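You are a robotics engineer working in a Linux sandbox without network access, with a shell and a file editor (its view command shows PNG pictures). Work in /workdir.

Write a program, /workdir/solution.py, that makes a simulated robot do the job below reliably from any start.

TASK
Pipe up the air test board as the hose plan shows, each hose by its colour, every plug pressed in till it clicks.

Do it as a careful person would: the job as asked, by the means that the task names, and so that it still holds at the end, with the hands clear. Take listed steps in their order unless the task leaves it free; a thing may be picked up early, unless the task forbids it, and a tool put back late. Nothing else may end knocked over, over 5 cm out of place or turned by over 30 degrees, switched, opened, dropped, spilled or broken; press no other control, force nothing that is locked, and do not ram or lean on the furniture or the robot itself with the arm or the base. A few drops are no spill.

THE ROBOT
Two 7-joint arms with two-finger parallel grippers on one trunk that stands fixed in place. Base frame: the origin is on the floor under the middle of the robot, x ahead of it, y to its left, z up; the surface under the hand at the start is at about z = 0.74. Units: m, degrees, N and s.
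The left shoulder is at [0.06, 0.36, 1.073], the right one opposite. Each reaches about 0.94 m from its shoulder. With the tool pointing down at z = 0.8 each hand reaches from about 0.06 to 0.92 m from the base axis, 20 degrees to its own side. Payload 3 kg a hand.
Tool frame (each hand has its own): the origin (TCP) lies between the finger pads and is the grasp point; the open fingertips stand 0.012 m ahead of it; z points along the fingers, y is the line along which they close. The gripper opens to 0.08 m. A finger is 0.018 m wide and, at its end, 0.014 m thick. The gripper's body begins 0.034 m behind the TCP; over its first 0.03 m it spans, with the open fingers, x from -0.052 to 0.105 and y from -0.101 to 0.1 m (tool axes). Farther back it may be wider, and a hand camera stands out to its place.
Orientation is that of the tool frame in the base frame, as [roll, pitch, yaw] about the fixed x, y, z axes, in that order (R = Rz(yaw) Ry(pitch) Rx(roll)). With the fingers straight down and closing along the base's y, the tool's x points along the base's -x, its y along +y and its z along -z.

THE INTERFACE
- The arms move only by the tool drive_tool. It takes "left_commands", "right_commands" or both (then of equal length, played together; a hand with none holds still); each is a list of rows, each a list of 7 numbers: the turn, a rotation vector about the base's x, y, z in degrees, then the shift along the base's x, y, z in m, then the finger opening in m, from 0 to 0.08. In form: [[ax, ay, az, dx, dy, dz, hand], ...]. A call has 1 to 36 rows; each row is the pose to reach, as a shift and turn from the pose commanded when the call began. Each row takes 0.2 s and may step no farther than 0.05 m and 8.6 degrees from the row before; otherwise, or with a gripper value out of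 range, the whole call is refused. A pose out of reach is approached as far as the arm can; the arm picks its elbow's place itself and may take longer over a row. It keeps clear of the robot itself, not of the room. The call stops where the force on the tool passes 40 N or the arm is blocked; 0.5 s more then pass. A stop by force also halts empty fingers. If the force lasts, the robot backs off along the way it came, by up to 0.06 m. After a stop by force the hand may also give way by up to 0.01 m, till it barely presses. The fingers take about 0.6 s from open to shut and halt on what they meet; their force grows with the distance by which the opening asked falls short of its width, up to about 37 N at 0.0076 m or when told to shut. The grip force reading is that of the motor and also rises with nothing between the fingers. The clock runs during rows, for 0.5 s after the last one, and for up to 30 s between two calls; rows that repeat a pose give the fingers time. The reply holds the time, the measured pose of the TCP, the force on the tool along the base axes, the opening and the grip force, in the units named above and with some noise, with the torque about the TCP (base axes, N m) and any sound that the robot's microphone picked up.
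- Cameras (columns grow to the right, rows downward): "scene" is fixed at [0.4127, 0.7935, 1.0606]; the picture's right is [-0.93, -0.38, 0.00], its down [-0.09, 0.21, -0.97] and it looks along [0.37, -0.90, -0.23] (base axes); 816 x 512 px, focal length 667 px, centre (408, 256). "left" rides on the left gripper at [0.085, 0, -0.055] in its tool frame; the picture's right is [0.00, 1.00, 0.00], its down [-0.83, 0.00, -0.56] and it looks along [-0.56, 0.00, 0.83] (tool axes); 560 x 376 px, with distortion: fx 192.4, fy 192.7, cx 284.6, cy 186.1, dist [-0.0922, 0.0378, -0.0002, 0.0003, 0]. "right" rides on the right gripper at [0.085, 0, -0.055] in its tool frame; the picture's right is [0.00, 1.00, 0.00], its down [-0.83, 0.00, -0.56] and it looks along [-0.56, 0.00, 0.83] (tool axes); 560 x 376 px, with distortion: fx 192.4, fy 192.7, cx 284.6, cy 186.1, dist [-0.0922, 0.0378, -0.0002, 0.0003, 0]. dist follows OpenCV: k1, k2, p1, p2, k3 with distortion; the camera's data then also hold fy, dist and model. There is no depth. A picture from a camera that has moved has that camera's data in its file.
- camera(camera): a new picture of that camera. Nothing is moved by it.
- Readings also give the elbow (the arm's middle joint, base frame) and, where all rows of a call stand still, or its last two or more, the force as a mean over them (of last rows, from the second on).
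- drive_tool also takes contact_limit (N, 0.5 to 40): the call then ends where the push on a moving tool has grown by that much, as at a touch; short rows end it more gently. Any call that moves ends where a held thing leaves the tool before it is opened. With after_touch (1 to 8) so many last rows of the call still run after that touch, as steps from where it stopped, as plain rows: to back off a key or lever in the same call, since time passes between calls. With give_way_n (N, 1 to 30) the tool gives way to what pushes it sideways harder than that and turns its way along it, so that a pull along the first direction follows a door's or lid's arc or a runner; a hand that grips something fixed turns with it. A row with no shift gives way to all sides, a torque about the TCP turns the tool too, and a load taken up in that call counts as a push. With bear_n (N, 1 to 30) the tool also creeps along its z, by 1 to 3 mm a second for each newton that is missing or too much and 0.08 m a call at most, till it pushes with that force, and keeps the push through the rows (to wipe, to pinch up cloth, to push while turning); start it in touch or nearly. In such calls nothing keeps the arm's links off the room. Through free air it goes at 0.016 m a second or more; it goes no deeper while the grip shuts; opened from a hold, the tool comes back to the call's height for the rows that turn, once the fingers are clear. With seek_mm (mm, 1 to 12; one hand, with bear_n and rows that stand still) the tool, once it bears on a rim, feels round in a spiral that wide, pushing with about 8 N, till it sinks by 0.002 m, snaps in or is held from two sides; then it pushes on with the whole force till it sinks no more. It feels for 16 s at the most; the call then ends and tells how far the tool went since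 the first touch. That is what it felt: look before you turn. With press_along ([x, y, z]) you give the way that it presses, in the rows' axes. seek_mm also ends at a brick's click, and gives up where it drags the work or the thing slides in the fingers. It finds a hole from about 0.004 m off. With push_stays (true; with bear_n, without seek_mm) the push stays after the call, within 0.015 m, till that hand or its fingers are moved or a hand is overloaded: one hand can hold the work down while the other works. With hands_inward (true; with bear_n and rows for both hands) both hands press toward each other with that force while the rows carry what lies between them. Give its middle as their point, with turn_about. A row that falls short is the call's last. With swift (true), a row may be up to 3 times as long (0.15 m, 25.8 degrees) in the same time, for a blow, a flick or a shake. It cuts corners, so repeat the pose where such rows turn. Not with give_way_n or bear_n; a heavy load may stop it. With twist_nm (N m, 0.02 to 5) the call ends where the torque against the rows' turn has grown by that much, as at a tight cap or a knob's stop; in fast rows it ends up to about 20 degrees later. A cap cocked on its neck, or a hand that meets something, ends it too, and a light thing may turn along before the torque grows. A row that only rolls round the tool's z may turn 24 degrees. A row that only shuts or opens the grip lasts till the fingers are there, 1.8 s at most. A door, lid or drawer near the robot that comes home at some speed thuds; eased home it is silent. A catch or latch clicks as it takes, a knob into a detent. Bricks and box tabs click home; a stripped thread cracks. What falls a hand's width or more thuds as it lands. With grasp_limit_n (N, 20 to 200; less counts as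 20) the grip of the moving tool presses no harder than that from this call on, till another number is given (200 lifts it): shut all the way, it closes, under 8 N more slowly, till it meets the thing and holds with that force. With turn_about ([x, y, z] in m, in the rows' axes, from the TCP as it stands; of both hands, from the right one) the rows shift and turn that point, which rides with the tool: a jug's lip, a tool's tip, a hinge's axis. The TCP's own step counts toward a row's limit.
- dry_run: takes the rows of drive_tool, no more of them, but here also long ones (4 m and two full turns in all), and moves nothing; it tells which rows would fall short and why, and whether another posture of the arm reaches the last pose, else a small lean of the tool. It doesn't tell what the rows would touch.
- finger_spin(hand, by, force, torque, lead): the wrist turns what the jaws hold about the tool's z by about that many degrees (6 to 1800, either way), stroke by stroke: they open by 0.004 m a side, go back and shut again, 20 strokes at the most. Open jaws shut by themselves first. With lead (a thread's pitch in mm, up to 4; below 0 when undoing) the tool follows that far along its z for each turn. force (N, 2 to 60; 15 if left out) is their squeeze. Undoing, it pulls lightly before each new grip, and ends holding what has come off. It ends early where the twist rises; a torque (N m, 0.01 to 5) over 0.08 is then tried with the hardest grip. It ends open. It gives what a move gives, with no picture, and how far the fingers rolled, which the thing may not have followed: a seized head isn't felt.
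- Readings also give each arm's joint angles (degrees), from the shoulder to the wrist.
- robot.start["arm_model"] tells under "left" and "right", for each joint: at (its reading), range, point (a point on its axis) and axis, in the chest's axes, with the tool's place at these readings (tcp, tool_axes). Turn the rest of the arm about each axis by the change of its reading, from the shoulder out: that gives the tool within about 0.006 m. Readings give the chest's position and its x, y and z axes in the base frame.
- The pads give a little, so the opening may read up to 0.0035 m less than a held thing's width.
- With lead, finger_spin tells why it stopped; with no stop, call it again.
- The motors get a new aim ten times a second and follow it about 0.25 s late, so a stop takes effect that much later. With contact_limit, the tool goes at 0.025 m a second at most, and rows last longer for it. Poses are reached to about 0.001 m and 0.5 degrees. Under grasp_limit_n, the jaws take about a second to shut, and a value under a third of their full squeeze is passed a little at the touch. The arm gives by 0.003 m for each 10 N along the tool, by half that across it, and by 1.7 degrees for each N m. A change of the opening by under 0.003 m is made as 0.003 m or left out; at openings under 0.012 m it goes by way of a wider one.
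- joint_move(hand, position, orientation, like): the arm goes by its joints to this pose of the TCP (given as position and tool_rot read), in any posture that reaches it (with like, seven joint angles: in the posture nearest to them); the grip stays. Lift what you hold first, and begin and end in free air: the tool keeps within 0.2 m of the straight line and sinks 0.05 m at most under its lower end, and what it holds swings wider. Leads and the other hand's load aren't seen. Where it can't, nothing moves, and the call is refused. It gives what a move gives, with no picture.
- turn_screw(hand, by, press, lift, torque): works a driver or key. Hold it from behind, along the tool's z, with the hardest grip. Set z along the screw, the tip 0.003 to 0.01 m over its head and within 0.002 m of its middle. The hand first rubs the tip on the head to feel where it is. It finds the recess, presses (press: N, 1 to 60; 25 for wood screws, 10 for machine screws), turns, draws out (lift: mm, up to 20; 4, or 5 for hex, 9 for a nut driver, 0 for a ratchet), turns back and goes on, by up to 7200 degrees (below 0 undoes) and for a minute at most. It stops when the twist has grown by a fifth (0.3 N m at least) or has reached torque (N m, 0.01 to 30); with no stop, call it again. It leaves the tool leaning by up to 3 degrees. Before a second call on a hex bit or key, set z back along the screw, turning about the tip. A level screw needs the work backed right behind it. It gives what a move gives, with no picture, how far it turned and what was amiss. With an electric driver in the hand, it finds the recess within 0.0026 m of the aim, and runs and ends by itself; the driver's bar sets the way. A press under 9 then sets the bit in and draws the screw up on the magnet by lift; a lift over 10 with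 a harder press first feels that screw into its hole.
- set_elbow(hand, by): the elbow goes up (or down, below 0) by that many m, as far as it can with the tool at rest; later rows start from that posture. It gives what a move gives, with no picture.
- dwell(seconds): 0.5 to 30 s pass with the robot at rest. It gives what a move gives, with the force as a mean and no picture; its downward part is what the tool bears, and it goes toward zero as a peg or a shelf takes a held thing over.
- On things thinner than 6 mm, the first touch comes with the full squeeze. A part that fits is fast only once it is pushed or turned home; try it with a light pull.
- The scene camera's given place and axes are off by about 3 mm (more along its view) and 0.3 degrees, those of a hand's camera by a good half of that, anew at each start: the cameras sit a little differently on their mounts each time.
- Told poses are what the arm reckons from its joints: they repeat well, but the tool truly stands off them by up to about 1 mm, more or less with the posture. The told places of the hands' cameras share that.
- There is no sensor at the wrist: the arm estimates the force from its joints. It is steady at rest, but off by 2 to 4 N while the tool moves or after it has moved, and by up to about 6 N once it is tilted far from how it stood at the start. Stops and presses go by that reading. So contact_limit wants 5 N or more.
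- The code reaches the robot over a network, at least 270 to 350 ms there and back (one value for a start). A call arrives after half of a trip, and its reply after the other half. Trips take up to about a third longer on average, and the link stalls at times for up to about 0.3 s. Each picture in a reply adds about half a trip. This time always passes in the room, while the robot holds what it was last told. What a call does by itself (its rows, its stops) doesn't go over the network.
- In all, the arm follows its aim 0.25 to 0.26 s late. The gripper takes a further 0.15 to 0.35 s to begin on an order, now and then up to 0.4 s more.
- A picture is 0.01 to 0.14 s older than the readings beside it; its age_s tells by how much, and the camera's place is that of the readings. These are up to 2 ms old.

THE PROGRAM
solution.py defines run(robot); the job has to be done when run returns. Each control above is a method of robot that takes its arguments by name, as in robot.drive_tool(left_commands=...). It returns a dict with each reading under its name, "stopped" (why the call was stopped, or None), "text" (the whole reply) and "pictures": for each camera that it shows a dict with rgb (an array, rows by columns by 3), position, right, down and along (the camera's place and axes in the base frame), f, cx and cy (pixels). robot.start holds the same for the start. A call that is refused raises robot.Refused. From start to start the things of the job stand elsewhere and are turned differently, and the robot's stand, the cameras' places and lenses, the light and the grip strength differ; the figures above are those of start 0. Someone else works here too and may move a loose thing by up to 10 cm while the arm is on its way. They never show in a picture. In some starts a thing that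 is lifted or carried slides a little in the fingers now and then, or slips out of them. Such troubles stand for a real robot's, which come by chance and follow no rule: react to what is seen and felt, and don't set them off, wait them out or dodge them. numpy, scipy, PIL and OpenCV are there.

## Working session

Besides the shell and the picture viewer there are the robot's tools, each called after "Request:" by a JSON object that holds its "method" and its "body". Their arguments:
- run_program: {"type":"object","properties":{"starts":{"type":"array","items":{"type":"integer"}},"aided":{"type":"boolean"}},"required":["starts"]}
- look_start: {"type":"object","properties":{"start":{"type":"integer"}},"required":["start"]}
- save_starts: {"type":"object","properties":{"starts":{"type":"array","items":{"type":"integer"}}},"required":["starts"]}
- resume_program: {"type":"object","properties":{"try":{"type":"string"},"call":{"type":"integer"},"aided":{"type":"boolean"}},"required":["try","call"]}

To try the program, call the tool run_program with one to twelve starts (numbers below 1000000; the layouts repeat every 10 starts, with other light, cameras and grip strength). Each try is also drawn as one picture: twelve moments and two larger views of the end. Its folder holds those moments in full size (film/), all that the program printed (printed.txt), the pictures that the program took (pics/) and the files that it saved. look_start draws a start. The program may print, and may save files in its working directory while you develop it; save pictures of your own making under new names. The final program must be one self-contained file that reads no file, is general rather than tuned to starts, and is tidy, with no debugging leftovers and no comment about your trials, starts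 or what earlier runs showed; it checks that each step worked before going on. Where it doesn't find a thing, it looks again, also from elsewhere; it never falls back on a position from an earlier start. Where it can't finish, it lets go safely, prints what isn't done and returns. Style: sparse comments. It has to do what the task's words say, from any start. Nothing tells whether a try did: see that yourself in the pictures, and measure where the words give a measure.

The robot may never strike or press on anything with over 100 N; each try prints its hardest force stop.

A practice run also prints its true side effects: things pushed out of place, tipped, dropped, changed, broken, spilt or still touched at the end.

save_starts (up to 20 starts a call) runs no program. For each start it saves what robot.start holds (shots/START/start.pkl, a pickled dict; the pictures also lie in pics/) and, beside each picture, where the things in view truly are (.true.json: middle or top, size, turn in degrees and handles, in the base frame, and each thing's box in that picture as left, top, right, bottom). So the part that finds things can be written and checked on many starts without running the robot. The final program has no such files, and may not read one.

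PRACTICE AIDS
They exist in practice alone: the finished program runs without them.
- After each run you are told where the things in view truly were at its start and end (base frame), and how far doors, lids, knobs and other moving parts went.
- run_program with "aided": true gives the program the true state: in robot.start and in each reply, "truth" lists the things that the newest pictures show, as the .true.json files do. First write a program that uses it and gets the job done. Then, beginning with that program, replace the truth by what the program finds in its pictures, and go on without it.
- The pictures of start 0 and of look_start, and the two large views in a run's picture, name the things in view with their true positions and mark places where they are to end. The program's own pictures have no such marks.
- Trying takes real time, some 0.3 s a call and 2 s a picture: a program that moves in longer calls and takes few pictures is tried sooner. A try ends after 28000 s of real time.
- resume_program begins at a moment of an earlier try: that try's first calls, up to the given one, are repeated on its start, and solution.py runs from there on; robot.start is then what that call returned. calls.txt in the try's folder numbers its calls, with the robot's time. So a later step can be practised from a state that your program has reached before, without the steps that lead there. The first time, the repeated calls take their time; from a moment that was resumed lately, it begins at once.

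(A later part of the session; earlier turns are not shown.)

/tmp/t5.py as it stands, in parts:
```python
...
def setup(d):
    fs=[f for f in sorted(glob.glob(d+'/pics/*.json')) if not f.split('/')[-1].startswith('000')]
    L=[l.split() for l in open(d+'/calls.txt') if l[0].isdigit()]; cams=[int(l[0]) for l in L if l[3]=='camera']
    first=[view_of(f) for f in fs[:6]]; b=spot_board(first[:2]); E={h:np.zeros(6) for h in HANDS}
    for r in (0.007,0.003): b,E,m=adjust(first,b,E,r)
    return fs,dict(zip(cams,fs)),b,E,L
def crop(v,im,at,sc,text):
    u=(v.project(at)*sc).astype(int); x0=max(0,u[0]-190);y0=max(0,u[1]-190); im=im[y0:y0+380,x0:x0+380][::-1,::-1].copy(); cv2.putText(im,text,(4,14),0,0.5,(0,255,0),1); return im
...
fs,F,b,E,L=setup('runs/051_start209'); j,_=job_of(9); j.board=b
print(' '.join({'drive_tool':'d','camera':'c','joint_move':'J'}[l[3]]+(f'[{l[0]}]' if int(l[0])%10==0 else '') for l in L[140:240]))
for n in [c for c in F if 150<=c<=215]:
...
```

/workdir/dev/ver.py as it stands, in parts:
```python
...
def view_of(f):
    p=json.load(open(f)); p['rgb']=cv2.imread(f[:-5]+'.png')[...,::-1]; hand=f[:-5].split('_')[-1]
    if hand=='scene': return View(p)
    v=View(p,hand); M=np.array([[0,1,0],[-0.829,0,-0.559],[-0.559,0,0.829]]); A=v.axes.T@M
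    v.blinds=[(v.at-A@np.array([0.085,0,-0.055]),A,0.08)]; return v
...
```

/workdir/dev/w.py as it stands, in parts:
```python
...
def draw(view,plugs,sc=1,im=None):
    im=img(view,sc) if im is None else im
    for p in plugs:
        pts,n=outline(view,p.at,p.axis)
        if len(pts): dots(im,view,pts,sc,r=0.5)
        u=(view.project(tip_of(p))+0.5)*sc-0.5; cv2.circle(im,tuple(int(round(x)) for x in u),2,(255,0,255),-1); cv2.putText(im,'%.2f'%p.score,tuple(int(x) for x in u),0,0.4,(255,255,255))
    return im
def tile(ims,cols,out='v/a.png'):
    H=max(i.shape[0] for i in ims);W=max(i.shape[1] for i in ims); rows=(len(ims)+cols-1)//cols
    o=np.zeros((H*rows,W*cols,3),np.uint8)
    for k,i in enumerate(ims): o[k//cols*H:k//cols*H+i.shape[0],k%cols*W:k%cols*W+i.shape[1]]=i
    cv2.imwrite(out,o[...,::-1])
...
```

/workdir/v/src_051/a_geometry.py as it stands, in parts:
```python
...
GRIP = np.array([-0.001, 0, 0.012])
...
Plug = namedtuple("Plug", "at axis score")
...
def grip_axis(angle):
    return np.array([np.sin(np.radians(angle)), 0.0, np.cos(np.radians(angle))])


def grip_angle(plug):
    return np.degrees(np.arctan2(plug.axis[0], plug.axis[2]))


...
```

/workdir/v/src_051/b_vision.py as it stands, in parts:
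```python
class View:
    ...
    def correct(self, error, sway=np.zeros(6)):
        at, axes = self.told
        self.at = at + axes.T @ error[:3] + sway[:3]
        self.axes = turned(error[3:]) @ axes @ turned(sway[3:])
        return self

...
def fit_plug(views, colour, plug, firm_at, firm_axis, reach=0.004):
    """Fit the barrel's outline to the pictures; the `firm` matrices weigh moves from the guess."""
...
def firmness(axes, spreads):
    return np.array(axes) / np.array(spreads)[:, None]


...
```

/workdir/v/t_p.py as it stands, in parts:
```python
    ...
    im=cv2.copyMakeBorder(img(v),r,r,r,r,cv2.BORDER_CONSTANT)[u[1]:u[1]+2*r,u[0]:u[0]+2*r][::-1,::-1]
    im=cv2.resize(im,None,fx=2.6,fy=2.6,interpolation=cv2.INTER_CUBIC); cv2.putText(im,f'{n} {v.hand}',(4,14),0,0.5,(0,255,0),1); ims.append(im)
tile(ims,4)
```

```bash
cd /workdir; cat > /tmp/t6.py <<'E'
exec(open('/tmp/t5.py').read().split("ims=[]")[0])
fs,F,b,E,L=setup('runs/052_start219')
print(' '.join({'drive_tool':'d','camera':'c','joint_move':'J'}[l[3]]+(f'[{l[0]}:{float(l[1]):.0f}]' if int(l[0])%5==0 else '') for l in L[245:350]))
ims=[]
ns=[c for c in F if int(sys.argv[1])<=c<=int(sys.argv[2])]; print(ns)
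for n in ns:
    v=view_of(F[n]); im=img(v,0.9)[::-1,::-1].copy(); cv2.putText(im,f'{n} {v.hand}',(4,14),0,0.5,(0,255,0),1); ims.append(im)
tile(ims,3)
E
rm -f v/a.png; python3 /tmp/t6.py 280 325
```

```text
c d d J d[250:744] c c d d c[255:754] d d d d c[260:773] d c d c d[265:780] d d d d c[270:797] d c d c d[275:803] d d d d d[280:832] c c d c c[285:836] d d d d d[290:851] d c c d d[295:865] d d d d c[300:875] c d d d d[305:890] d d d d d[310:902] J d d d d[315:918] d d d d d[320:928] d d c c d[325:936] c c d c c[330:941] d c c d d[335:949] d d c c d[340:960] c c d c c[345:965] d c c d d[350:974]
[281, 282, 284, 285, 292, 293, 300, 301, 323, 324]
```

View /workdir/v/a.png

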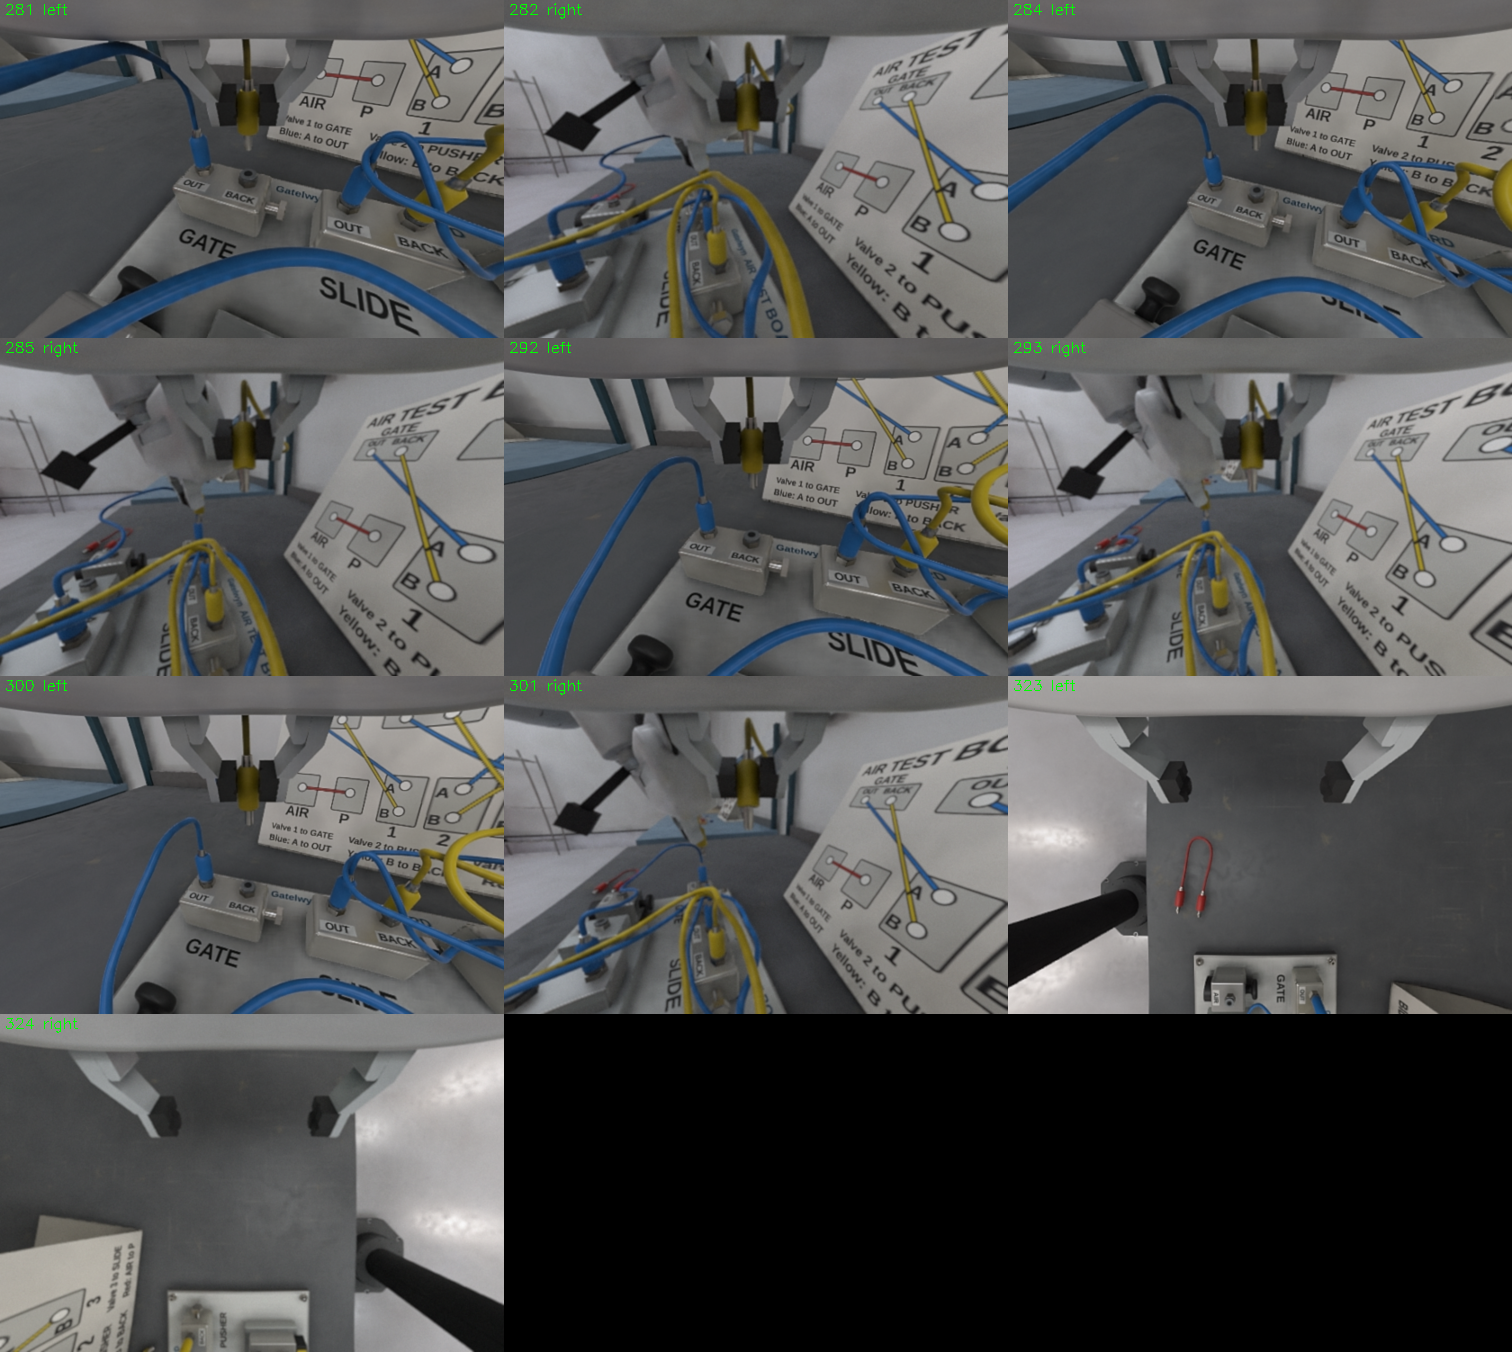

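```bash
cd /workdir && awk '$1>=284 && $1<=324 {printf "%s:%.1f(%s) ", $1, $2-p, substr($4,1,1)} {p=$2}' runs/052_start219/calls.txt; echo; ls runs/052_start219/film; cat runs/052_start219/printed.txt | head -4; cat > /tmp/t7.py <<'E'
exec(open('/tmp/t5.py').read().split("ims=[]")[0])
fs,F,b,E,L=setup('runs/052_start219'); ims=[]
for n in (281,284,292,300):
    vs=[view_of(F[k]) for k in (n,n+1)]
    for v in vs: v.correct(E[v.hand])
    at,A,_=vs[0].blinds[0]
    best=None
    for slide in (0,0.005,0.01):
      for ang in (10,20,30,45):
        firm = firmness(A.T, (0.003, 0.001, 0.003)), firmness(A.T, (0.12, 0.005, 0.12))
        ax=grip_axis(ang); g=Plug(at+A@(GRIP+(0.0105+slide)*ax-0.0105*grip_axis(45)),A@ax,0); f=fit_plug(vs,'yellow',g,*firm)
        if best is None or f.score>best.score: best=f
    p=Plug((best.at-at)@A,best.axis@A,best.score); print(n,'tcp',np.round(at*1000),'lean',round(float(np.degrees(np.arccos(-A[2,2])))),'at',p.at*1000,'angle',round(float(grip_angle(p))),round(p.score,2))
    ims.append(crop(vs[0],draw(vs[0],[best],4),best.at,4,str(n))); ims.append(crop(vs[1],draw(vs[1],[best],6),best.at,6,str(n+1)))
tile(ims,4)
E
rm -f v/a.png; python3 /tmp/t7.py
```

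```text
284:0.4(c) 285:0.5(c) 286:2.6(d) 287:5.9(d) 288:2.3(d) 289:2.2(d) 290:2.2(d) 291:2.3(d) 292:0.3(c) 293:0.5(c) 294:2.4(d) 295:8.2(d) 296:2.2(d) 297:2.2(d) 298:2.2(d) 299:2.9(d) 300:0.4(c) 301:0.5(c) 302:3.0(d) 303:8.3(d) 304:1.3(d) 305:2.2(d) 306:2.2(d) 307:1.3(d) 308:1.6(d) 309:3.4(d) 310:3.7(d) 311:1.5(j) 312:10.1(d) 313:1.6(d) 314:1.0(d) 315:2.0(d) 316:1.7(d) 317:1.0(d) 318:3.6(d) 319:2.2(d) 320:1.6(d) 321:1.1(d) 322:3.8(d) 323:0.3(c) 324:0.5(c) 
00_0s.png
01_43s.png
02_69s.png
03_143s.png
04_209s.png
05_266s.png
06_374s.png
07_469s.png
08_655s.png
09_925s.png
10_1027s.png
11_1170s.png
Trying again: a plug slipped in the fingers
Trying again: stopped in row 7 
Trying again: a plug slipped in the fingers
Trying again: no yellow hose was found in reach
281 tcp [802.  41. 858.] lean 16 at [-9.64  0.16 19.68] angle 27 0.42
284 tcp [801.  41. 878.] lean 16 at [-8.88  0.17 18.95] angle 25 0.43
292 tcp [797.  40. 879.] lean 23 at [-8.65 -0.03 18.82] angle 15 0.33
300 tcp [797.  41. 894.] lean 23 at [-9.28 -0.05 18.8 ] angle 20 0.41
```

View /workdir/v/a.png

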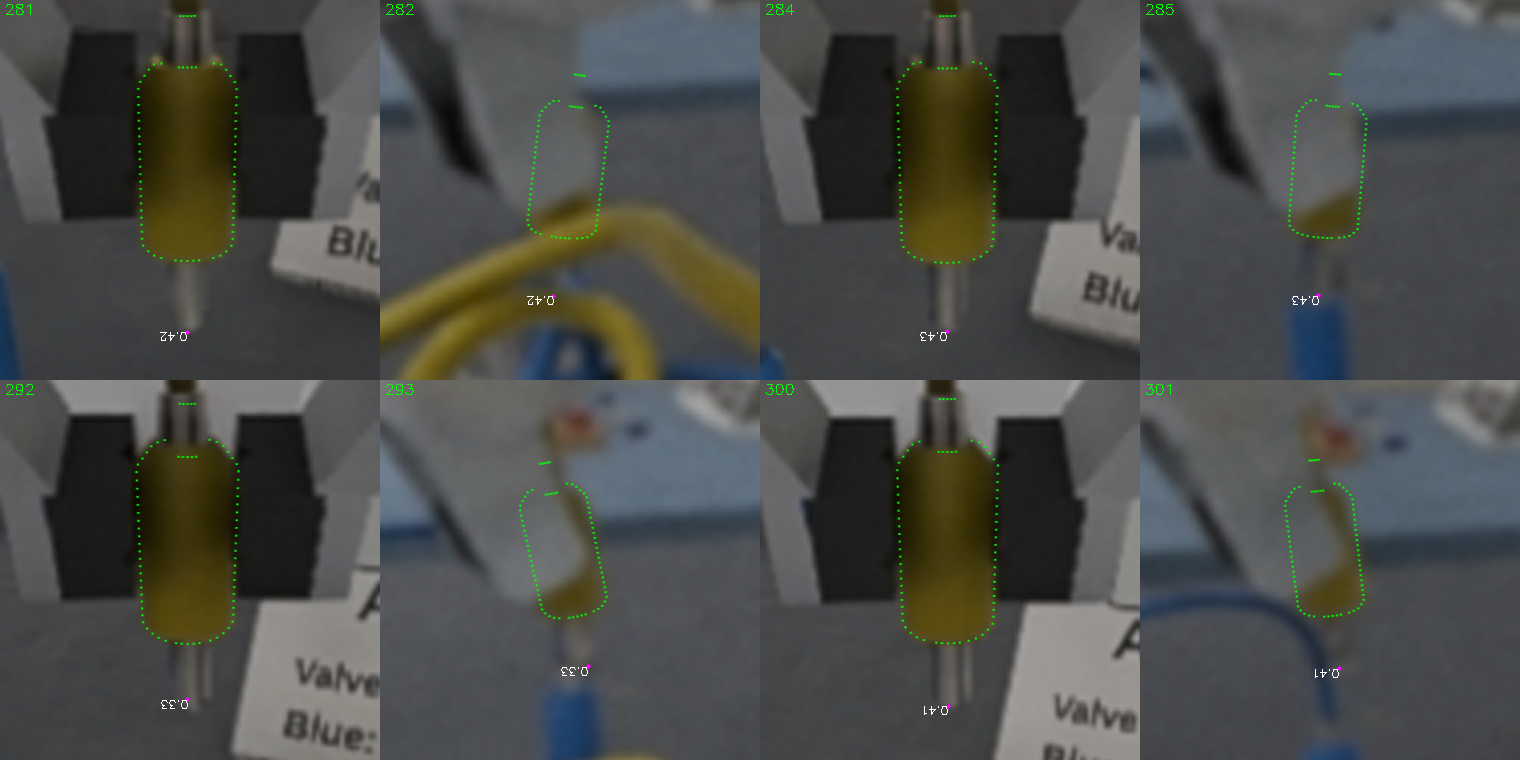

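```bash
cd /workdir && cmp solution.py v/final_051.py && echo same && wc -l src/*.py && rm -f v/a.png && python3 dev/ver.py 052
```

```text
same
  168 src/a_geometry.py
  389 src/b_vision.py
  216 src/c_motion.py
  597 src/d_job.py
 1370 total
052_start170 SO+0.1 SB-0.5 GO-0.0 PO-1.1 PB+0.2 GB-0.4 1A-0.3 2A-0.8 3A+0.2 1B-0.4 2B-0.6 3B-0.3 AA+0.4 PP-0.4 open -
052_start171 SO-0.6 SB+0.8 GO-0.9 PO-0.6 PB-0.3 GB-0.1 1A-0.5 2A-0.5 3A+0.1 1B-0.7 2B-1.3 3B-0.7 AA-0.3 PP-0.6 open -
052_start172 SO-1.3 SB-0.2 GO-0.7 PO-0.7 PB-0.3 GB-0.5 1A-0.3 2A-0.5 3A+0.1 1B-0.9 2B-0.6 3B+0.2 AA-0.4 PP-0.4 open -
052_start173 SO-0.1 SB-0.6 GO-0.3 PO-1.2 PB-0.1 GB+0.0 1A-0.7 2A-0.8 3A-0.0 1B-1.0 2B-1.3 3B-1.1 AA-0.8 PP-0.9 open -
052_start174 SO-1.1 SB+0.2 GO+0.5 PO-0.6 PB-0.3 GB-0.2 1A-0.3 2A-0.3 3A-0.1 1B-0.3 2B-0.6 3B-0.6 AA-0.3 PP-0.3 open -
052_start175 SO-0.6 SB-0.6 GO-0.2 PO-0.1 PB-0.6 GB-0.5 1A-0.8 2A+0.6 3A+0.1 1B-0.2 2B-0.4 3B-0.2 AA-0.1 PP+0.3 open -
052_start176 SO+0.0 SB-0.1 GO+0.5 PO-0.2 PB-0.1 GB+0.3 1A+0.1 2A+0.0 3A+0.1 1B-0.3 2B-0.3 3B-0.6 AA-0.2 PP-0.1 open -
052_start177 SO+0.2 SB+0.6 GO-0.1 PO-0.6 PB-0.3 GB+0.1 1A-0.2 2A-1.3 3A-0.9 1B-0.5 2B-0.6 3B-0.8 AA-0.6 PP-0.0 open -
052_start178 SO-0.9 SB-0.3 GO-0.6 PO-0.7 PB-0.6 GB-0.5 1A-0.9 2A-0.1 3A-0.0 1B-0.7 2B-1.2 3B-0.5 AA-1.4 PP-0.7 open -
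052_start183 SO+0.2 SB+0.1 GO-0.1 PO+0.0 PB-0.1 GB-0.3 1A-0.2 2A-0.2 3A+0.6 1B-0.3 2B-0.1 3B+0.2 AA-0.4 PP+0.1 open -
052_start187 SO+0.1 SB-0.4 GO+0.0 PO-0.7 PB-0.2 GB+0.3 1A-0.7 2A-0.9 3A-0.2 1B-0.4 2B-0.9 3B-0.2 AA+0.3 PP-0.1 open -
052_start219 SO-2.2 SB+0.2 GO+0.5 PO+0.5 PB+0.9 GB+8.2 1A+0.4 2A-0.3 3A-1.2 1B-2.0? 2B-0.6 3B+0.3 AA-2.0? PP-2.0? open {'P', 'AIR'}
```

```bash
cd /workdir && cat src/d_job.py
```

```text
class Job:
    def __init__(self, robot):
        self.hands = Hands(robot)
        self.arms, self.held, self.move = self.hands.arms, self.hands.held, self.hands.move
        self.board = self.sign = self.link = self.unlatched = None
        self.plan, self.seated, self.pinches, self.inspected = [], set(), Counter(), True
        self.missed, self.faults = [], (Trouble, robot.Refused, ValueError)

    def room(self, p, opening=LOOSE, ports=None):
        """Least distance in mm of a hand from the table, the board, the sign and the plugs in these ports."""
        points = p[:3] + hand_shell(opening) @ axes_of(p).T
        plugs = [(x - r, x + r, y - r, y + r, -9, top)
                 for x, y in map(PORTS.get, self.seated if ports is None else ports) for r, top in ((7, 27), (3, 42))]
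        return min(box_gap(self.board.local(points), [*BLOCKS, *plugs]), box_gap(self.sign.local(points), [SHEET]),
                   (points[:, 2].min() - TABLE) / MM + 6)

    def go_home(self, *hands):
        starts = {}
        for hand in hands:
            p, arm = self.hands.pose(hand), self.arms[hand]
            if span_of(p, arm.home, 0.005, 2) > 1:
                lifted = shifted(p, (0, 0.07 * SIDE[hand], max(0, 1.0 - p[2])))
                starts[hand] = leaning(lifted, min(p[4], arm.eased(p)[4]))
        if starts:
            self.move(starts, {h: self.arms[h].home for h in starts})
        for hand in starts:
            self.hands.unwind(hand)

    def look_round(self, x, y, z, yaw, lean, opening=0.08):
        poses = {h: pose(self.board.at(x, SIDE[h] * y - 7, z), self.board.yaw + SIDE[h] * yaw, lean) for h in HANDS}
        used = [h for h in HANDS if self.arms[h].reaches(leaning(poses[h], min(lean, 15)), poses[h])]
        if used:
            self.move({**{h: poses[h] for h in used}, "grip": dict.fromkeys(used, opening), "wait": 1})
        return [self.hands.look(h) for h in used]

    def survey(self, dx, dy, dz):
        """Find the board, true up the hand cameras on it, and read the plan; the viewpoints move by so many mm."""
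        self.board = spot_board([View(picture) for picture in self.hands.robot.start["pictures"].values()])
        above = self.look_round(60 + dx, 135 + dy, 135 + dz, 0, 5)
        self.board = spot_board(above) if above else self.board
        ahead = self.look_round(100 + dx, 135 + dy, 165 + dz, -10, 45)
        self.go_home(*HANDS)
        aside = self.look_round(50 + dx, 350 + dy, 120 + dz, 90, -34)
        board, errors = self.board, self.hands.errors
        for reach in (0.007, 0.003):
            board, errors, matches = adjust(above + ahead + aside, board, errors, reach)
        if matches >= 18 and ahead:
            self.board, self.hands.errors = board, errors
            self.sign = spot_sign(ahead, board)
            plan = read_plan(ahead, self.sign)
            if 2 * len(plan) == len(PORTS):
                self.plan = plan

    def grasps(self, hand, view, colour, plug):
        """Ways to take a lying plug, or failing that its hose: (cost, pose, opening, grip)."""
        clutter = np.max([view.purity(c) for c in COLOURS], 0)
        ways = [(40 + 100 * distance + 30 * (1 + way @ plug.axis), at, yaw_of(way), 0, 0.013, 0)
                for at, way, distance in lying_strands(view, colour, plug.at)]
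        if plug.score:
            ways += [(30 * (lean > -45) + 0.2 * abs(twist) + 500 * abs(aside),
                      plug.at - 0.004 * plug.axis + aside * np.cross(Z, plug.axis),
                      yaw_of(-plug.axis) + twist, lean, round(0.022 + 0.0002 * abs(twist), 3), 1)
                     for lean in (-45, -20, 0) for twist in range(-30, 31, 10) for aside in (0, 0.002, -0.002)]
        for price, at, yaw, lean, opening, score in ways:
            height = 0.0015 + 0.012 * np.cos(np.radians(lean)) - 0.009 * np.sin(np.radians(lean))
            p = pose(np.r_[at[:2], TABLE + height] - heading(yaw) * lean * 0.004 / 45, wound(hand, yaw), lean)
            finger = np.arange(opening / 2 if score else 0.004, opening / 2 + 0.0145, MM)
            marks = grid(at, heading(yaw), heading(yaw + 90), np.arange(-11, 16) * MM, np.r_[finger, -finger])
            crowd = np.mean(view.sample(clutter, marks) > 0.65)
            yield price + 250 * crowd + 10 * abs(at[0] - 0.7), p, opening, Plug(GRIP, grip_axis(90 + lean), score)

    def best_grasp(self, choices, missed):
        """The cheapest of (cost, pose, opening, grip, hand, ...) that has room and is in reach.

        Poses that have come to nothing before cost more."""
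        for choice in sorted(choices, key=lambda c: c[0] + 25 * sum(span_of(c[1], p, 0.012, 90) < 1 for p in missed)):
            p, opening, hand = choice[1], choice[2], choice[4]
            if self.room(p, opening) > 5 and self.arms[hand].reaches(shifted(p, 0.1 * Z), p):
                return choice
        return None

    def fetch(self, link):
        """Pick a hose for this link off the table."""
        self.link, colour, choices, missed = link, link[0], [], list(self.missed)
        for x, y, z in ((60, 410, 150), (-20, 350, 190), (110, 480, 190), (60, 270, 190)):
            for view in self.look_round(x, y, z, 90, -34):
                for plug in lying_plugs(view, colour, view.at, 0.35):
                    extra = 25 * (1 - uncovered(view, colour, plug)) if plug.score else 100
                    choices += [(cost + extra, *rest, view.hand, plug)
                                for cost, *rest in self.grasps(view.hand, view, colour, plug)]
            choice = self.best_grasp(choices, missed)
            if choice and choice[-1].score and not missed:
                break
        if not choice:
            raise Trouble(f"no {colour} hose was found in reach")
        _, p, opening, _, hand, plug = choice
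        self.go_home(OTHER[hand])
        for _ in range(3):
            self.missed.append(p)
            self.move({hand: shifted(p, 0.06 * Z), "grip": {hand: opening + 0.008}, "wait": 1})
            view = self.hands.look(hand)
            near = [q for q in lying_plugs(view, colour, plug.at, 0.1)
                    if np.linalg.norm(q.at - plug.at) < (0.012 if plug.score else 0.025)]
            ways = [(*way, hand) for q in near for way in self.grasps(hand, view, colour, q)]
            choice = self.best_grasp(ways, missed)
            if not choice:
                raise Trouble(f"the {colour} hose is not where it lay")
            steady, (_, p, opening, grip, _), plug = span_of(p, choice[1], 0.008, 12) < 1, choice, near[0]
            if steady:
                break
        self.move({hand: shifted(p, 0.025 * Z), "grip": {hand: opening}, "wait": 1},
                  {hand: p, "step": 0.008, "wait": 1}, feel=GENTLE)
        self.close(hand, grip)
        self.missed.clear()

    def close(self, hand, grip):
        self.move({"grip": {hand: 0.0}, "wait": 3})
        width = self.hands.width(hand)
        if not (0.0105 < width < 0.015 if grip.score else 0.0012 < width < 0.007):
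            self.move({"grip": {hand: LOOSE}, "wait": 2})
            raise Trouble(f"the {hand} hand missed its plug")
        self.held[hand] = grip

    def station(self, hand, turn=0):
        """Where a hand holds up the hose so that the free plug hangs beside the board."""
        side = SIDE[hand]
        low = np.array([0.67, side * min(0.27, side * self.board.at(0, side * 290)[1]), 0.93])
        yaw, lean = turn - 70 * side, min(45, grip_angle(self.held[hand]))
        return pose(low + HANG[self.link[0]] * Z - 0.045 * heading(yaw), yaw, lean), low

    def hoist(self, hand):
        """Lift the hose straight up till it hangs free, and carry it to the station."""
        arm, now, (high, _) = self.arms[hand], self.hands.pose(hand), self.station(hand)
        if span_of(now, high, 0.01, 3) < 1:
            return
        self.go_home(OTHER[hand])
        if np.linalg.norm(now[:3] - high[:3]) < 0.09:
            self.move({hand: high, "smooth": True})
        elif box_gap(self.board.local(now[None, :3]) * [1, 1, 0], [PLATE]) < 60:
            ups = [arm.eased(pose((0.68, y, high[2]), now[3], 0)) for y in np.linspace(now[1], high[1], 8)]
            self.move({hand: next((up for up in ups if arm.reaches(up)), ups[-1])}, feel=GENTLE)
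            self.move({hand: leaning(high, 15), "step": 0.02}, {hand: high, "smooth": True})
        else:
            up = shifted(now, 0.1 * Z)
            middle = pose(np.r_[(now[:2] + high[:2]) / 2, max(up[2], high[2] - 0.12)], (now[3] + high[3]) / 2, 0)
            self.move({hand: up, "step": 0.025}, {hand: middle, "step": 0.03},
                      {hand: leaning(high, 10), "step": 0.03}, {hand: high, "smooth": True})

    def sight(self, hand, yaw, low):
        """Find the hanging plug from afar, then from close by once it has stopped swinging."""
        colour = self.link[0]
        for aside, back, up in ((0.08, 0.09, 0), (0.11, 0.14, 0), (0.03, 0.14, 0), (0.08, 0.13, 0.07)):
            at = low + (0.04 + up) * Z - back * heading(yaw) + aside * heading(yaw + 90 * SIDE[hand])
            p = carrying(GRIP, at, yaw, 47)
            self.move({hand: self.arms[hand].eased(p), "grip": {hand: 0.05}}, {hand: p, "wait": 4})
            first = self.hands.look(hand)
            found = hanging_plugs(first, colour, low + up * Z, 0.12)
            if found:
                break
        else:
            raise Trouble(f"the free {colour} plug was not seen")
        plug = min(found, key=lambda q: q.at[2])
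        self.move({hand: shifted(carrying(GRIP, plug.at, yaw, 47), -0.05 * heading(yaw)), "wait": 2})
        last = None
        for _ in range(6):
            second = self.hands.look(hand)
            found, ray = hanging_plugs(second, colour, plug.at, 0.05), unit(plug.at - second.at)
            if found and last and np.linalg.norm(np.cross(found[0].at - last[0].at, ray)) < 0.0008:
                break
            last = found
            self.move({"grip": {hand: 0.05}, "wait": 2})
        if not found:
            raise Trouble(f"the free {colour} plug was lost from sight")
        loose = firmness(np.eye(3), (0.02, 0.02, 0.02)), firmness(np.eye(3), (0.15, 0.15, 0.15))
        guesses = found[0], found[0]._replace(axis=plug.axis)
        plug = max((fit_plug([first, second], colour, q, *loose) for q in guesses), key=lambda q: q.score)
        return plug if plug.score > 0.7 else found[0]

    def catch(self, hand):
        """Hang the hose from the other hand, and take the free plug with this one."""
        holder = OTHER[hand]
        self.hoist(holder)
        (high, low), yaw = self.station(holder), 50 * SIDE[holder]
        plug = self.sight(hand, yaw, low)
        if slant_of(plug, yaw) < -10:
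            # A bent hose points its plug at the hand: turn it away.
            turns = [turn for turn in SIDE[holder] * np.array([0, -55, -30, 45, 85])
                     if not turn or self.arms[holder].reaches(high, self.station(holder, turn)[0])]
            turn = min(turns, key=lambda turn: abs(slant_of(plug, yaw - turn) - 5))
            self.move({hand: shifted(self.hands.pose(hand), -0.09 * heading(yaw))},
                      {holder: self.station(holder, turn)[0], "smooth": True})
            plug = self.sight(hand, yaw, low)
        slant = slant_of(plug, yaw)
        lean, opening = np.clip(47 + slant, 45, 60), 0.036 + 0.025 * abs(plug.axis @ heading(yaw + 90))
        self.move({hand: carrying(GRIP, plug.at, yaw, lean), "step": 0.015, "grip": {hand: opening}, "wait": 1})
        self.close(hand, Plug(GRIP, grip_axis(lean - slant), 1))

    def abreast(self, y):
        half = 0.06 if self.link[0] == "red" else 0.08
        return {h: pose((0.68, np.clip(y, -0.22, 0.22) + half * SIDE[h], 1.03), -80 * SIDE[h], 15) for h in HANDS}

    def let_go(self, hand):
        """Let this hand's end of the hose hang from the other hand."""
        high, _ = self.station(OTHER[hand])
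        apart = self.abreast(np.mean([self.hands.pose(h)[1] for h in HANDS]))
        self.move(apart, {OTHER[hand]: leaning(high, 15),
                          hand: shifted(apart[hand], high[:3] - apart[OTHER[hand]][:3] - 0.03 * Z)})
        self.held[hand] = None
        p = self.hands.pose(hand)
        self.move({"grip": {hand: 0.05}, "wait": 4}, {hand: shifted(p, -0.1 * heading(p[3]))}, {OTHER[hand]: high})

    def beside(self, hand, work, at):
        """The pose in which the other hand waits and watches while this one works at a place."""
        other, side = OTHER[hand], -SIDE[hand]
        opening, gap = (0.0, 12) if self.held[other] else (0.08, 30)
        spots = [(70, 120, 120, 80, 32), (20, 125, 120, 70, 40), (-10, 130, 120, 60, 40), (-40, 130, 120, 50, 40),
                 (-70, 130, 120, 40, 40)][1 if self.board.local(at)[0] > 100 else 0:]
        if self.held[other] and self.link[0] == "red":
            spots = [(70, 45, 95, 95, 25), (70, 45, 95, 85, 25)]
        for x, y, z, yaw, lean in spots:
            p = pose(at + self.board.axes @ np.array([x, side * y, z]) * MM, self.board.yaw - side * yaw, lean)
            while min(hands_gap((p, opening), (shifted(work, up * Z), LOOSE)) for up in (-0.04, 0, 0.025)) < gap:
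                p = shifted(p, 0.005 * side * Y)
            if self.arms[other].reaches(shifted(p, 0.1 * Z), p):
                break
        return p

    def bring(self, hand, p, at):
        """Bring a hand from above to a pose near a place; the other hand goes along or goes home."""
        other, arm = OTHER[hand], self.arms[hand]
        now = {h: self.hands.pose(h) for h in HANDS}
        goal = {hand: p, other: self.beside(hand, p, at)} if self.held[other] else {hand: p}
        if span_of(now[hand], p, 0.05, 14) < 1:
            return self.move({**goal, "wait": 1}, feel=GENTLE)
        tethered = self.held[hand] and self.seated & set(self.link)
        level = at[2] + (0.1 if tethered and self.link[0] == "red" else 0.14)
        over = np.r_[p[:2], max(level, p[2]), p[3:]]
        rise = max(0, level - now[hand][2]) * Z
        if self.held[other]:
            aside = shifted(goal[other], 0.03 * SIDE[other] * Y)
            both = {hand: arm.eased(over), other: shifted(aside, (over[2] - p[2]) * Z)}
            if not self.held[hand]:
                self.move({other: aside}, {hand: both[hand]})
                legs = []
            elif span_of(now[hand], p, 0.3, 60) < 1 and max(q[2] for q in now.values()) < 1.05:
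                legs = [{h: shifted(now[h], rise) for h in HANDS}, both]
            else:
                self.move(self.abreast((now[hand][1] + now[other][1] + at[1]) / 3), both)
                legs = []
        else:
            self.go_home(other)
            start = shifted(now[hand], rise)
            legs = [{hand: start}, {hand: arm.eased(start)}, {hand: arm.eased(over)}]
            if not self.held[hand]:
                self.move(*legs)
                legs = []
        self.move(*legs, {hand: over}, {**goal, "wait": 1}, feel=GENTLE)

    def watch(self, hand, at):
< truncated lines 262-298 >
...d it."""
        colour, port, plug = self.link[0], self.board.port(name), self.held[hand]
        views = [anchor(self.hands.look(h), self.board, PORTS.keys() - self.seated, port) for h in HANDS]
        at, axes = self.hands.measured(hand)
        firm = firmness(axes.T, (0.003, 0.001, 0.003)), firmness(axes.T, (0.12, 0.005, 0.12))
        fits = []
        for slide, swing in itertools.product((0, 0.005, -0.005), (0, 18, -18, 40)):
            axis = grip_axis(grip_angle(plug) + swing)
            guess = Plug(at + axes @ (plug.at + (0.0105 + slide) * axis - 0.0105 * plug.axis), axes @ axis, 0)
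            fits.append(fit_plug(views, colour, guess, *firm))
            if fits[0].score > 0.8:
                break
        fit = max(fits, key=lambda f: f.score - 0.08 * (f is not fits[0]))
        if fit.score > 0.45:
            fit = centred(views[HANDS.index(hand)], colour, fit, axes[:, 1])
            self.held[hand] = Plug((fit.at - at) @ axes, fit.axis @ axes, fit.score)
        return fit.score > 0.45

    def hover(self, hand, yaw, at):
        plug = self.held[hand]
        self.bring(hand, carrying(tip_of(plug), at + 0.025 * Z, yaw, grip_angle(plug)), at)

    def insert(self, hand, name):
        """Measure the plug over its port, from higher up where hoses hide it, and put it in."""
        port, lift, pivots = self.board.port(name), 0, 0
        offsets = [(0, 0), (-1, 0), (1.5, 0), (-2.5, 0), (0, 1.5), (0, -1.5), (3, 0)]
        for _ in range(12):
            plug = self.held[hand]
            yaw = self.port_yaw(hand, name, plug)
            if yaw is None and 20 < grip_angle(plug) < 75 and pivots < 2:
                self.pivot(hand)
                pivots += 1
                continue
            if yaw is None or not offsets or lift > 0.07:
                break
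            at = port + (lift + 0.015 * (len(offsets) % 3 == 2)) * Z
            self.hover(hand, yaw, at)
            self.watch(hand, at)
            if not self.measure(hand, name):
                lift += 0.02
            elif abs(grip_angle(self.held[hand]) - grip_angle(plug)) < 8:
                if at[2] > port[2] and self.held[OTHER[hand]]:
                    self.hover(hand, yaw, port)
                if self.enter(hand, name, yaw, *offsets.pop(0)) and self.press(hand, name):
                    return
        self.held[hand] = self.held[hand]._replace(score=0)
        raise Trouble(f"this grip does not bring the plug into port {name}")

    def sweep(self, hand, name, centre):
        """Circle the plug's tip just over the mouth, to brush slack hoses from under the barrel."""
        other, tries = OTHER[hand], self.pinches[name]
        radii = np.arange(min(0.027, 0.015 + 0.006 * tries), 0, -0.003)
        rays = [[shifted(centre, radius * heading(yaw)) for radius in radii]
                for yaw in np.arange(0, 406, 45) * (-1) ** tries + 90 * tries]
        circle = [next((p for p in ray if self.room(p, 0.013) > 3), centre) for ray in rays]
        aside = shifted(self.hands.pose(other), radii[0] * SIDE[other] * Y)
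        with contextlib.suppress(OutOfReach):
            self.move({hand: centre, other: aside, "step": 0.008},
                      *[{hand: p, "step": 0.008} for p in (*circle, centre)])

    def depth(self, hand, name):
        at, axes = self.hands.measured(hand)
        return (self.board.port(name) - at - axes @ tip_of(self.held[hand]))[2]

    def enter(self, hand, name, yaw, ahead, aside):
        """Dip the plug's tip at the mouth, so many mm off the aim, and tell whether it went in."""
        plug = self.held[hand]
        ahead -= grip_angle(plug) < 33
        aim = self.board.port(name) + MM * (ahead * heading(yaw) + aside * heading(yaw + 90))
        mouth = carrying(tip_of(plug), aim, yaw, grip_angle(plug))
        if self.seated:
            self.sweep(hand, name, shifted(mouth, 0.0025 * Z))
        self.move({hand: shifted(mouth, 0.004 * Z), "step": 0.008, "wait": 1},
                  {hand: shifted(mouth, -0.0085 * Z), "step": 0.004, "wait": 1})
        if self.depth(hand, name) > 0.003:
            return True
        self.move({hand: shifted(mouth, 0.01 * Z), "step": 0.008})
        return False

    def clicks(self, *legs):
        before = self.hands.heard["snap"]
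        self.move(*legs)
        return self.hands.heard["snap"] > before

    def push(self, hand, start, force=None):
        """Push down by a set way, or on from there to about that force; the arm yields outward, so aim inward."""
        reach = 0.016
        if force:
            reach = start[2] - self.hands.pose(hand)[2] + np.clip((force - self.hands.force(hand)[2]) / 1500, 0, 0.005)
        way = -Z - 0.2 * unit((start[:3] - self.arms[hand].points[0]) * [1, 1, 0])
        return self.clicks({hand: shifted(start, reach * way), "step": 0.004, "wait": 2})

    def wiggle(self, hand):
        p = self.hands.pose(hand)
        return self.clicks(*[{hand: shifted(p, 0.003 * heading(yaw)), "step": 0.002} for yaw in (0, 180, 90, 270)],
                           {hand: p, "wait": 1})

    def play(self, hand, p):
        """How far the hand goes to and fro sideways; a plug in its port holds it."""
        side, ends = heading(p[3] + 90), []
        for way in (1, -1):
            self.move({hand: shifted(p, 0.0035 * way * side), "wait": 2})
            ends.append(self.hands.measured(hand)[0] @ side)
        self.move({hand: p})
        return ends[0] - ends[1]

    def press(self, hand, name):
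        """Press an entered plug home by its barrel, or else with the fingertips on its shoulder.

        Where it stops short, as on a hose under the barrel, draw it out again and return False."""
        hands, port = self.hands, self.board.port(name)

        def slack():
            return np.r_[hands.measured(hand)[0], hands.pose(hand)[3:]]

        def release():
            self.move({hand: slack(), "step": 0.006}, {"grip": {hand: LOOSE}, "wait": 4})

        start = np.r_[slack()[:2], hands.pose(hand)[2:]]
        clicked = self.push(hand, start)
        if not clicked and self.pinches[name] < 2 and self.depth(hand, name) < 0.0086:
            self.pinches[name] += 1
            self.move({hand: shifted(start, 0.025 * Z), "step": 0.006})
            return False
        clicked = clicked or self.push(hand, start, 26) or self.wiggle(hand)
        if not clicked and self.play(hand, shifted(slack(), 0.001 * Z)) > 0.0055:
            raise Trouble(f"the plug went beside port {name}")
        self.seated.add(name)
        self.held[hand], self.unlatched, self.inspected = None, None if clicked else name, False
        release()
        if not clicked:
            start = carrying(FINGERTIP, port + (TIP - RIMS[-1][0] - 0.008) * Z, *start[3:])
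            self.move({hand: start, "step": 0.008, "wait": 1}, {"grip": {hand: 0.0}, "wait": 4})
            if any(self.push(hand, start, force) for force in (None, 27, 31)) or self.wiggle(hand):
                self.unlatched = None
            release()
        self.check_seats([hands.look(h) for h in HANDS], {name}, 0.0025 if self.link[0] == "red" else 0.0015)
        self.pinches.update({self.unlatched})
        self.withdraw(hand, name)
        if self.unlatched:
            raise Trouble(f"the plug is not home in {name}")
        return True

    def withdraw(self, hand, name):
        """Lift the open hand off a plug. Where a hose catches on it, give the hose slack and leave another way."""
        p, other, out = self.hands.pose(hand), OTHER[hand], 0.02 * SIDE[hand] * Y
        clear, aside = shifted(p, -0.035 * axes_of(p)[:, 2]), shifted(self.hands.pose(other), -out)
        up = shifted(clear, 2 * out + 0.12 * Z - (0 if is_far(name) else 0.04) * X)
        back = leaning(shifted(clear, out - 0.06 * X + 0.02 * Z), p[4] - 12)
        ways = [[{hand: up}], [{hand: back}, {hand: shifted(back, out + 0.1 * Z)}],
                [{hand: shifted(clear, 0.06 * Z - 0.75 * out), other: aside}, {hand: up}]]
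        if name.startswith("PUSHER"):
            # The slide's hoses arch against the fingers here, and pull toward the middle of the board.
            ways.reverse()
        for way, rise, feel in zip(ways, (0, 0.015, 0.015), (10, 13, GENTLE)):
            with contextlib.suppress(Trouble):
                return self.move({hand: shifted(clear, rise * Z)}, *way, {hand: shifted(way[-1][hand], 3 * out)},
                                 feel=feel)
        raise Trouble(f"a hose clings to the {hand} hand")

    def check_seats(self, views, names, most=0.0015):
        for colour, *ports in self.plan:
            for name in names.intersection(ports):
                if self.pinches[name] < 4 and height_over(views, colour, self.board.port(name)) > most:
                    self.unlatched = name

    def unplug(self, name):
        """Take a plug out again, to get hold of its hose."""
        usual, port = self.hand_for(name), self.board.port(name)
        for hand, angle in itertools.product((usual, OTHER[usual]), (47, 30, 14)):
            yaw = self.port_yaw(hand, name, Plug(GRIP, grip_axis(angle), 1))
            if yaw is not None and not self.held[hand]:
                break
        else:
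            raise Trouble(f"no hand can get at the plug in {name}")
        p = carrying(GRIP, port + (SEAT + 0.002) * Z, yaw, angle)
        self.move({"grip": {hand: LOOSE}})
        self.bring(hand, shifted(p, -0.045 * axes_of(p)[:, 2]), port)
        self.move({hand: p, "step": 0.01, "wait": 1})
        try:
            self.close(hand, Plug(GRIP + 0.002 * grip_axis(angle), grip_axis(angle), 1))
        finally:
            self.seated.remove(name)
            self.unlatched = None
        self.move({hand: shifted(p, 0.03 * Z), "step": 0.004}, {hand: shifted(p, 0.05 * Z)})

    def inspect(self):
        """Look the board over for ports that stand open and plugs that stand high."""
        self.go_home(*HANDS)
        views = self.look_round(70, 135, 175, 0, 5) + self.look_round(80, 150, 175, -70, 20)
        for view in views:
            self.seated -= find_mouths(view, self.board, self.seated, 0.002).keys()
        self.check_seats(views, self.seated)
        self.pinches.update({self.unlatched})
        self.hands.heard["pop"], self.inspected = 0, True
        self.go_home(*HANDS)

    def lay_down(self):
        """Put the held hose out of the hands."""
        holders = [h for h in HANDS if self.held[h]]
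        try:
            if len(holders) == 2:
                self.let_go(holders.pop())
            for hand in holders:
                p = self.hands.pose(hand)
                if self.seated & set(self.link):
                    p[2] = self.board.origin[2] + 0.08
                else:
                    self.hoist(hand)
                    high, low = self.station(hand)
                    self.move({hand: leaning(high, 10)})
                    p = pose((0.68, low[1] + 0.2 * SIDE[hand], TABLE + 0.035), 0, 0)
                self.move({hand: p}, feel=GENTLE)
        finally:
            self.held.update(dict.fromkeys(HANDS))
            self.move({"grip": dict.fromkeys(HANDS, 0.05), "wait": 4})

    def free_wrist(self, hand):
        """Empty a hand whose wrist has rolled over, lift it, and take it home by the joints."""
        self.held[hand] = None
        p = self.hands.pose(hand)
        self.move({"grip": {hand: LOOSE}, "wait": 4})
        with contextlib.suppress(OutOfReach):
            self.move({hand: leaning(shifted(p, max(0, 1.0 - p[2]) * Z), p[4] + 15)}, feel=GENTLE)
        self.hands.unwind(hand)

    def back_off(self):
        """Lift the hands clear of the work."""
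        for hand in filter(self.hands.flipped, HANDS):
            self.free_wrist(hand)
        now = {h: self.hands.pose(h) for h in HANDS}
        level = self.board.origin[2] + (0.08 if any(self.held.values()) else 0.16)
        rise = max(0, level - min(p[2] for p in now.values()))
        self.move({"grip": {h: 0.0 if self.held[h] else max(LOOSE, self.hands.opening[h]) for h in HANDS}, "wait": 3})
        self.move({h: shifted(p, np.clip(1.1 - p[2], 0, rise) * Z) for h, p in now.items()}, feel=GENTLE)
        self.go_home(*[h for h in HANDS if not self.held[h]])

    def hand_for(self, name):
        """The first port takes the hand on whose side it lies, the second port the other hand."""
        _, first, second = self.link
        lead = self.board.port(first)[1] - (self.board.port(second)[1] if PORTS[first][0] == PORTS[second][0] else 0)
        hand = "left" if lead > 0 else "right"
        return hand if name == first else OTHER[hand]

    def step(self):
        todo, holders = self.todo(), [h for h in HANDS if self.held[h]]
        rough = [h for h in holders if not self.held[h].score]
        if not holders and (self.hands.heard["pop"] or not todo):
            return self.inspect()
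        if not holders:
            begun = [link for link in todo if self.seated & set(link)]
            self.link = max(begun, key=lambda link: self.unlatched in link, default=None)
        if not self.link:
            return self.fetch(todo[0])
        placed = [name for name in self.link[1:] if name in self.seated]
        if self.unlatched or placed and (rough or not holders):
            self.unplug(self.unlatched or placed[0])
        elif placed:
            self.insert(holders[0], next(name for name in self.link[1:] if name not in placed))
            self.go_home(*HANDS)
        elif len(holders) == 1:
            self.catch(OTHER[holders[0]])
        elif rough:
            self.let_go(rough[0])
        else:
            self.insert(self.hand_for(self.link[1]), self.link[1])

    def todo(self):
        return [link for link in self.plan if self.unlatched in link or not self.seated >= set(link[1:])]

    def attempt(self, *steps):
        for step in steps:
            with contextlib.suppress(*self.faults):
                step()

    def work(self):
        for shift in ((0, 0, 0), (-30, 30, 40), (20, 10, 20), (-10, 15, -10)):
            if not self.plan:
                self.attempt(functools.partial(self.survey, *shift))
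        troubles = Counter()
        for _ in range(150):
            if troubles[self.link] >= 12 or self.inspected and not self.todo():
                break
            try:
                self.step()
            except self.faults as trouble:
                print(f"Trying again: {trouble}".split("(")[0])
                troubles[self.link] += 1
                self.attempt(self.back_off)
                if troubles[self.link] % 3 == 0 and not self.unlatched:
                    self.attempt(self.lay_down, self.back_off)
        self.attempt(self.lay_down, lambda: self.go_home(*HANDS))
        for colour, first, second in self.todo():
            print(f"Not done: the {colour} hose from {second} to {first}.")
        if not self.plan:
            print("Nothing is done: the board and its plan could not be made out.")


def run(robot):
    Job(robot).work()
```

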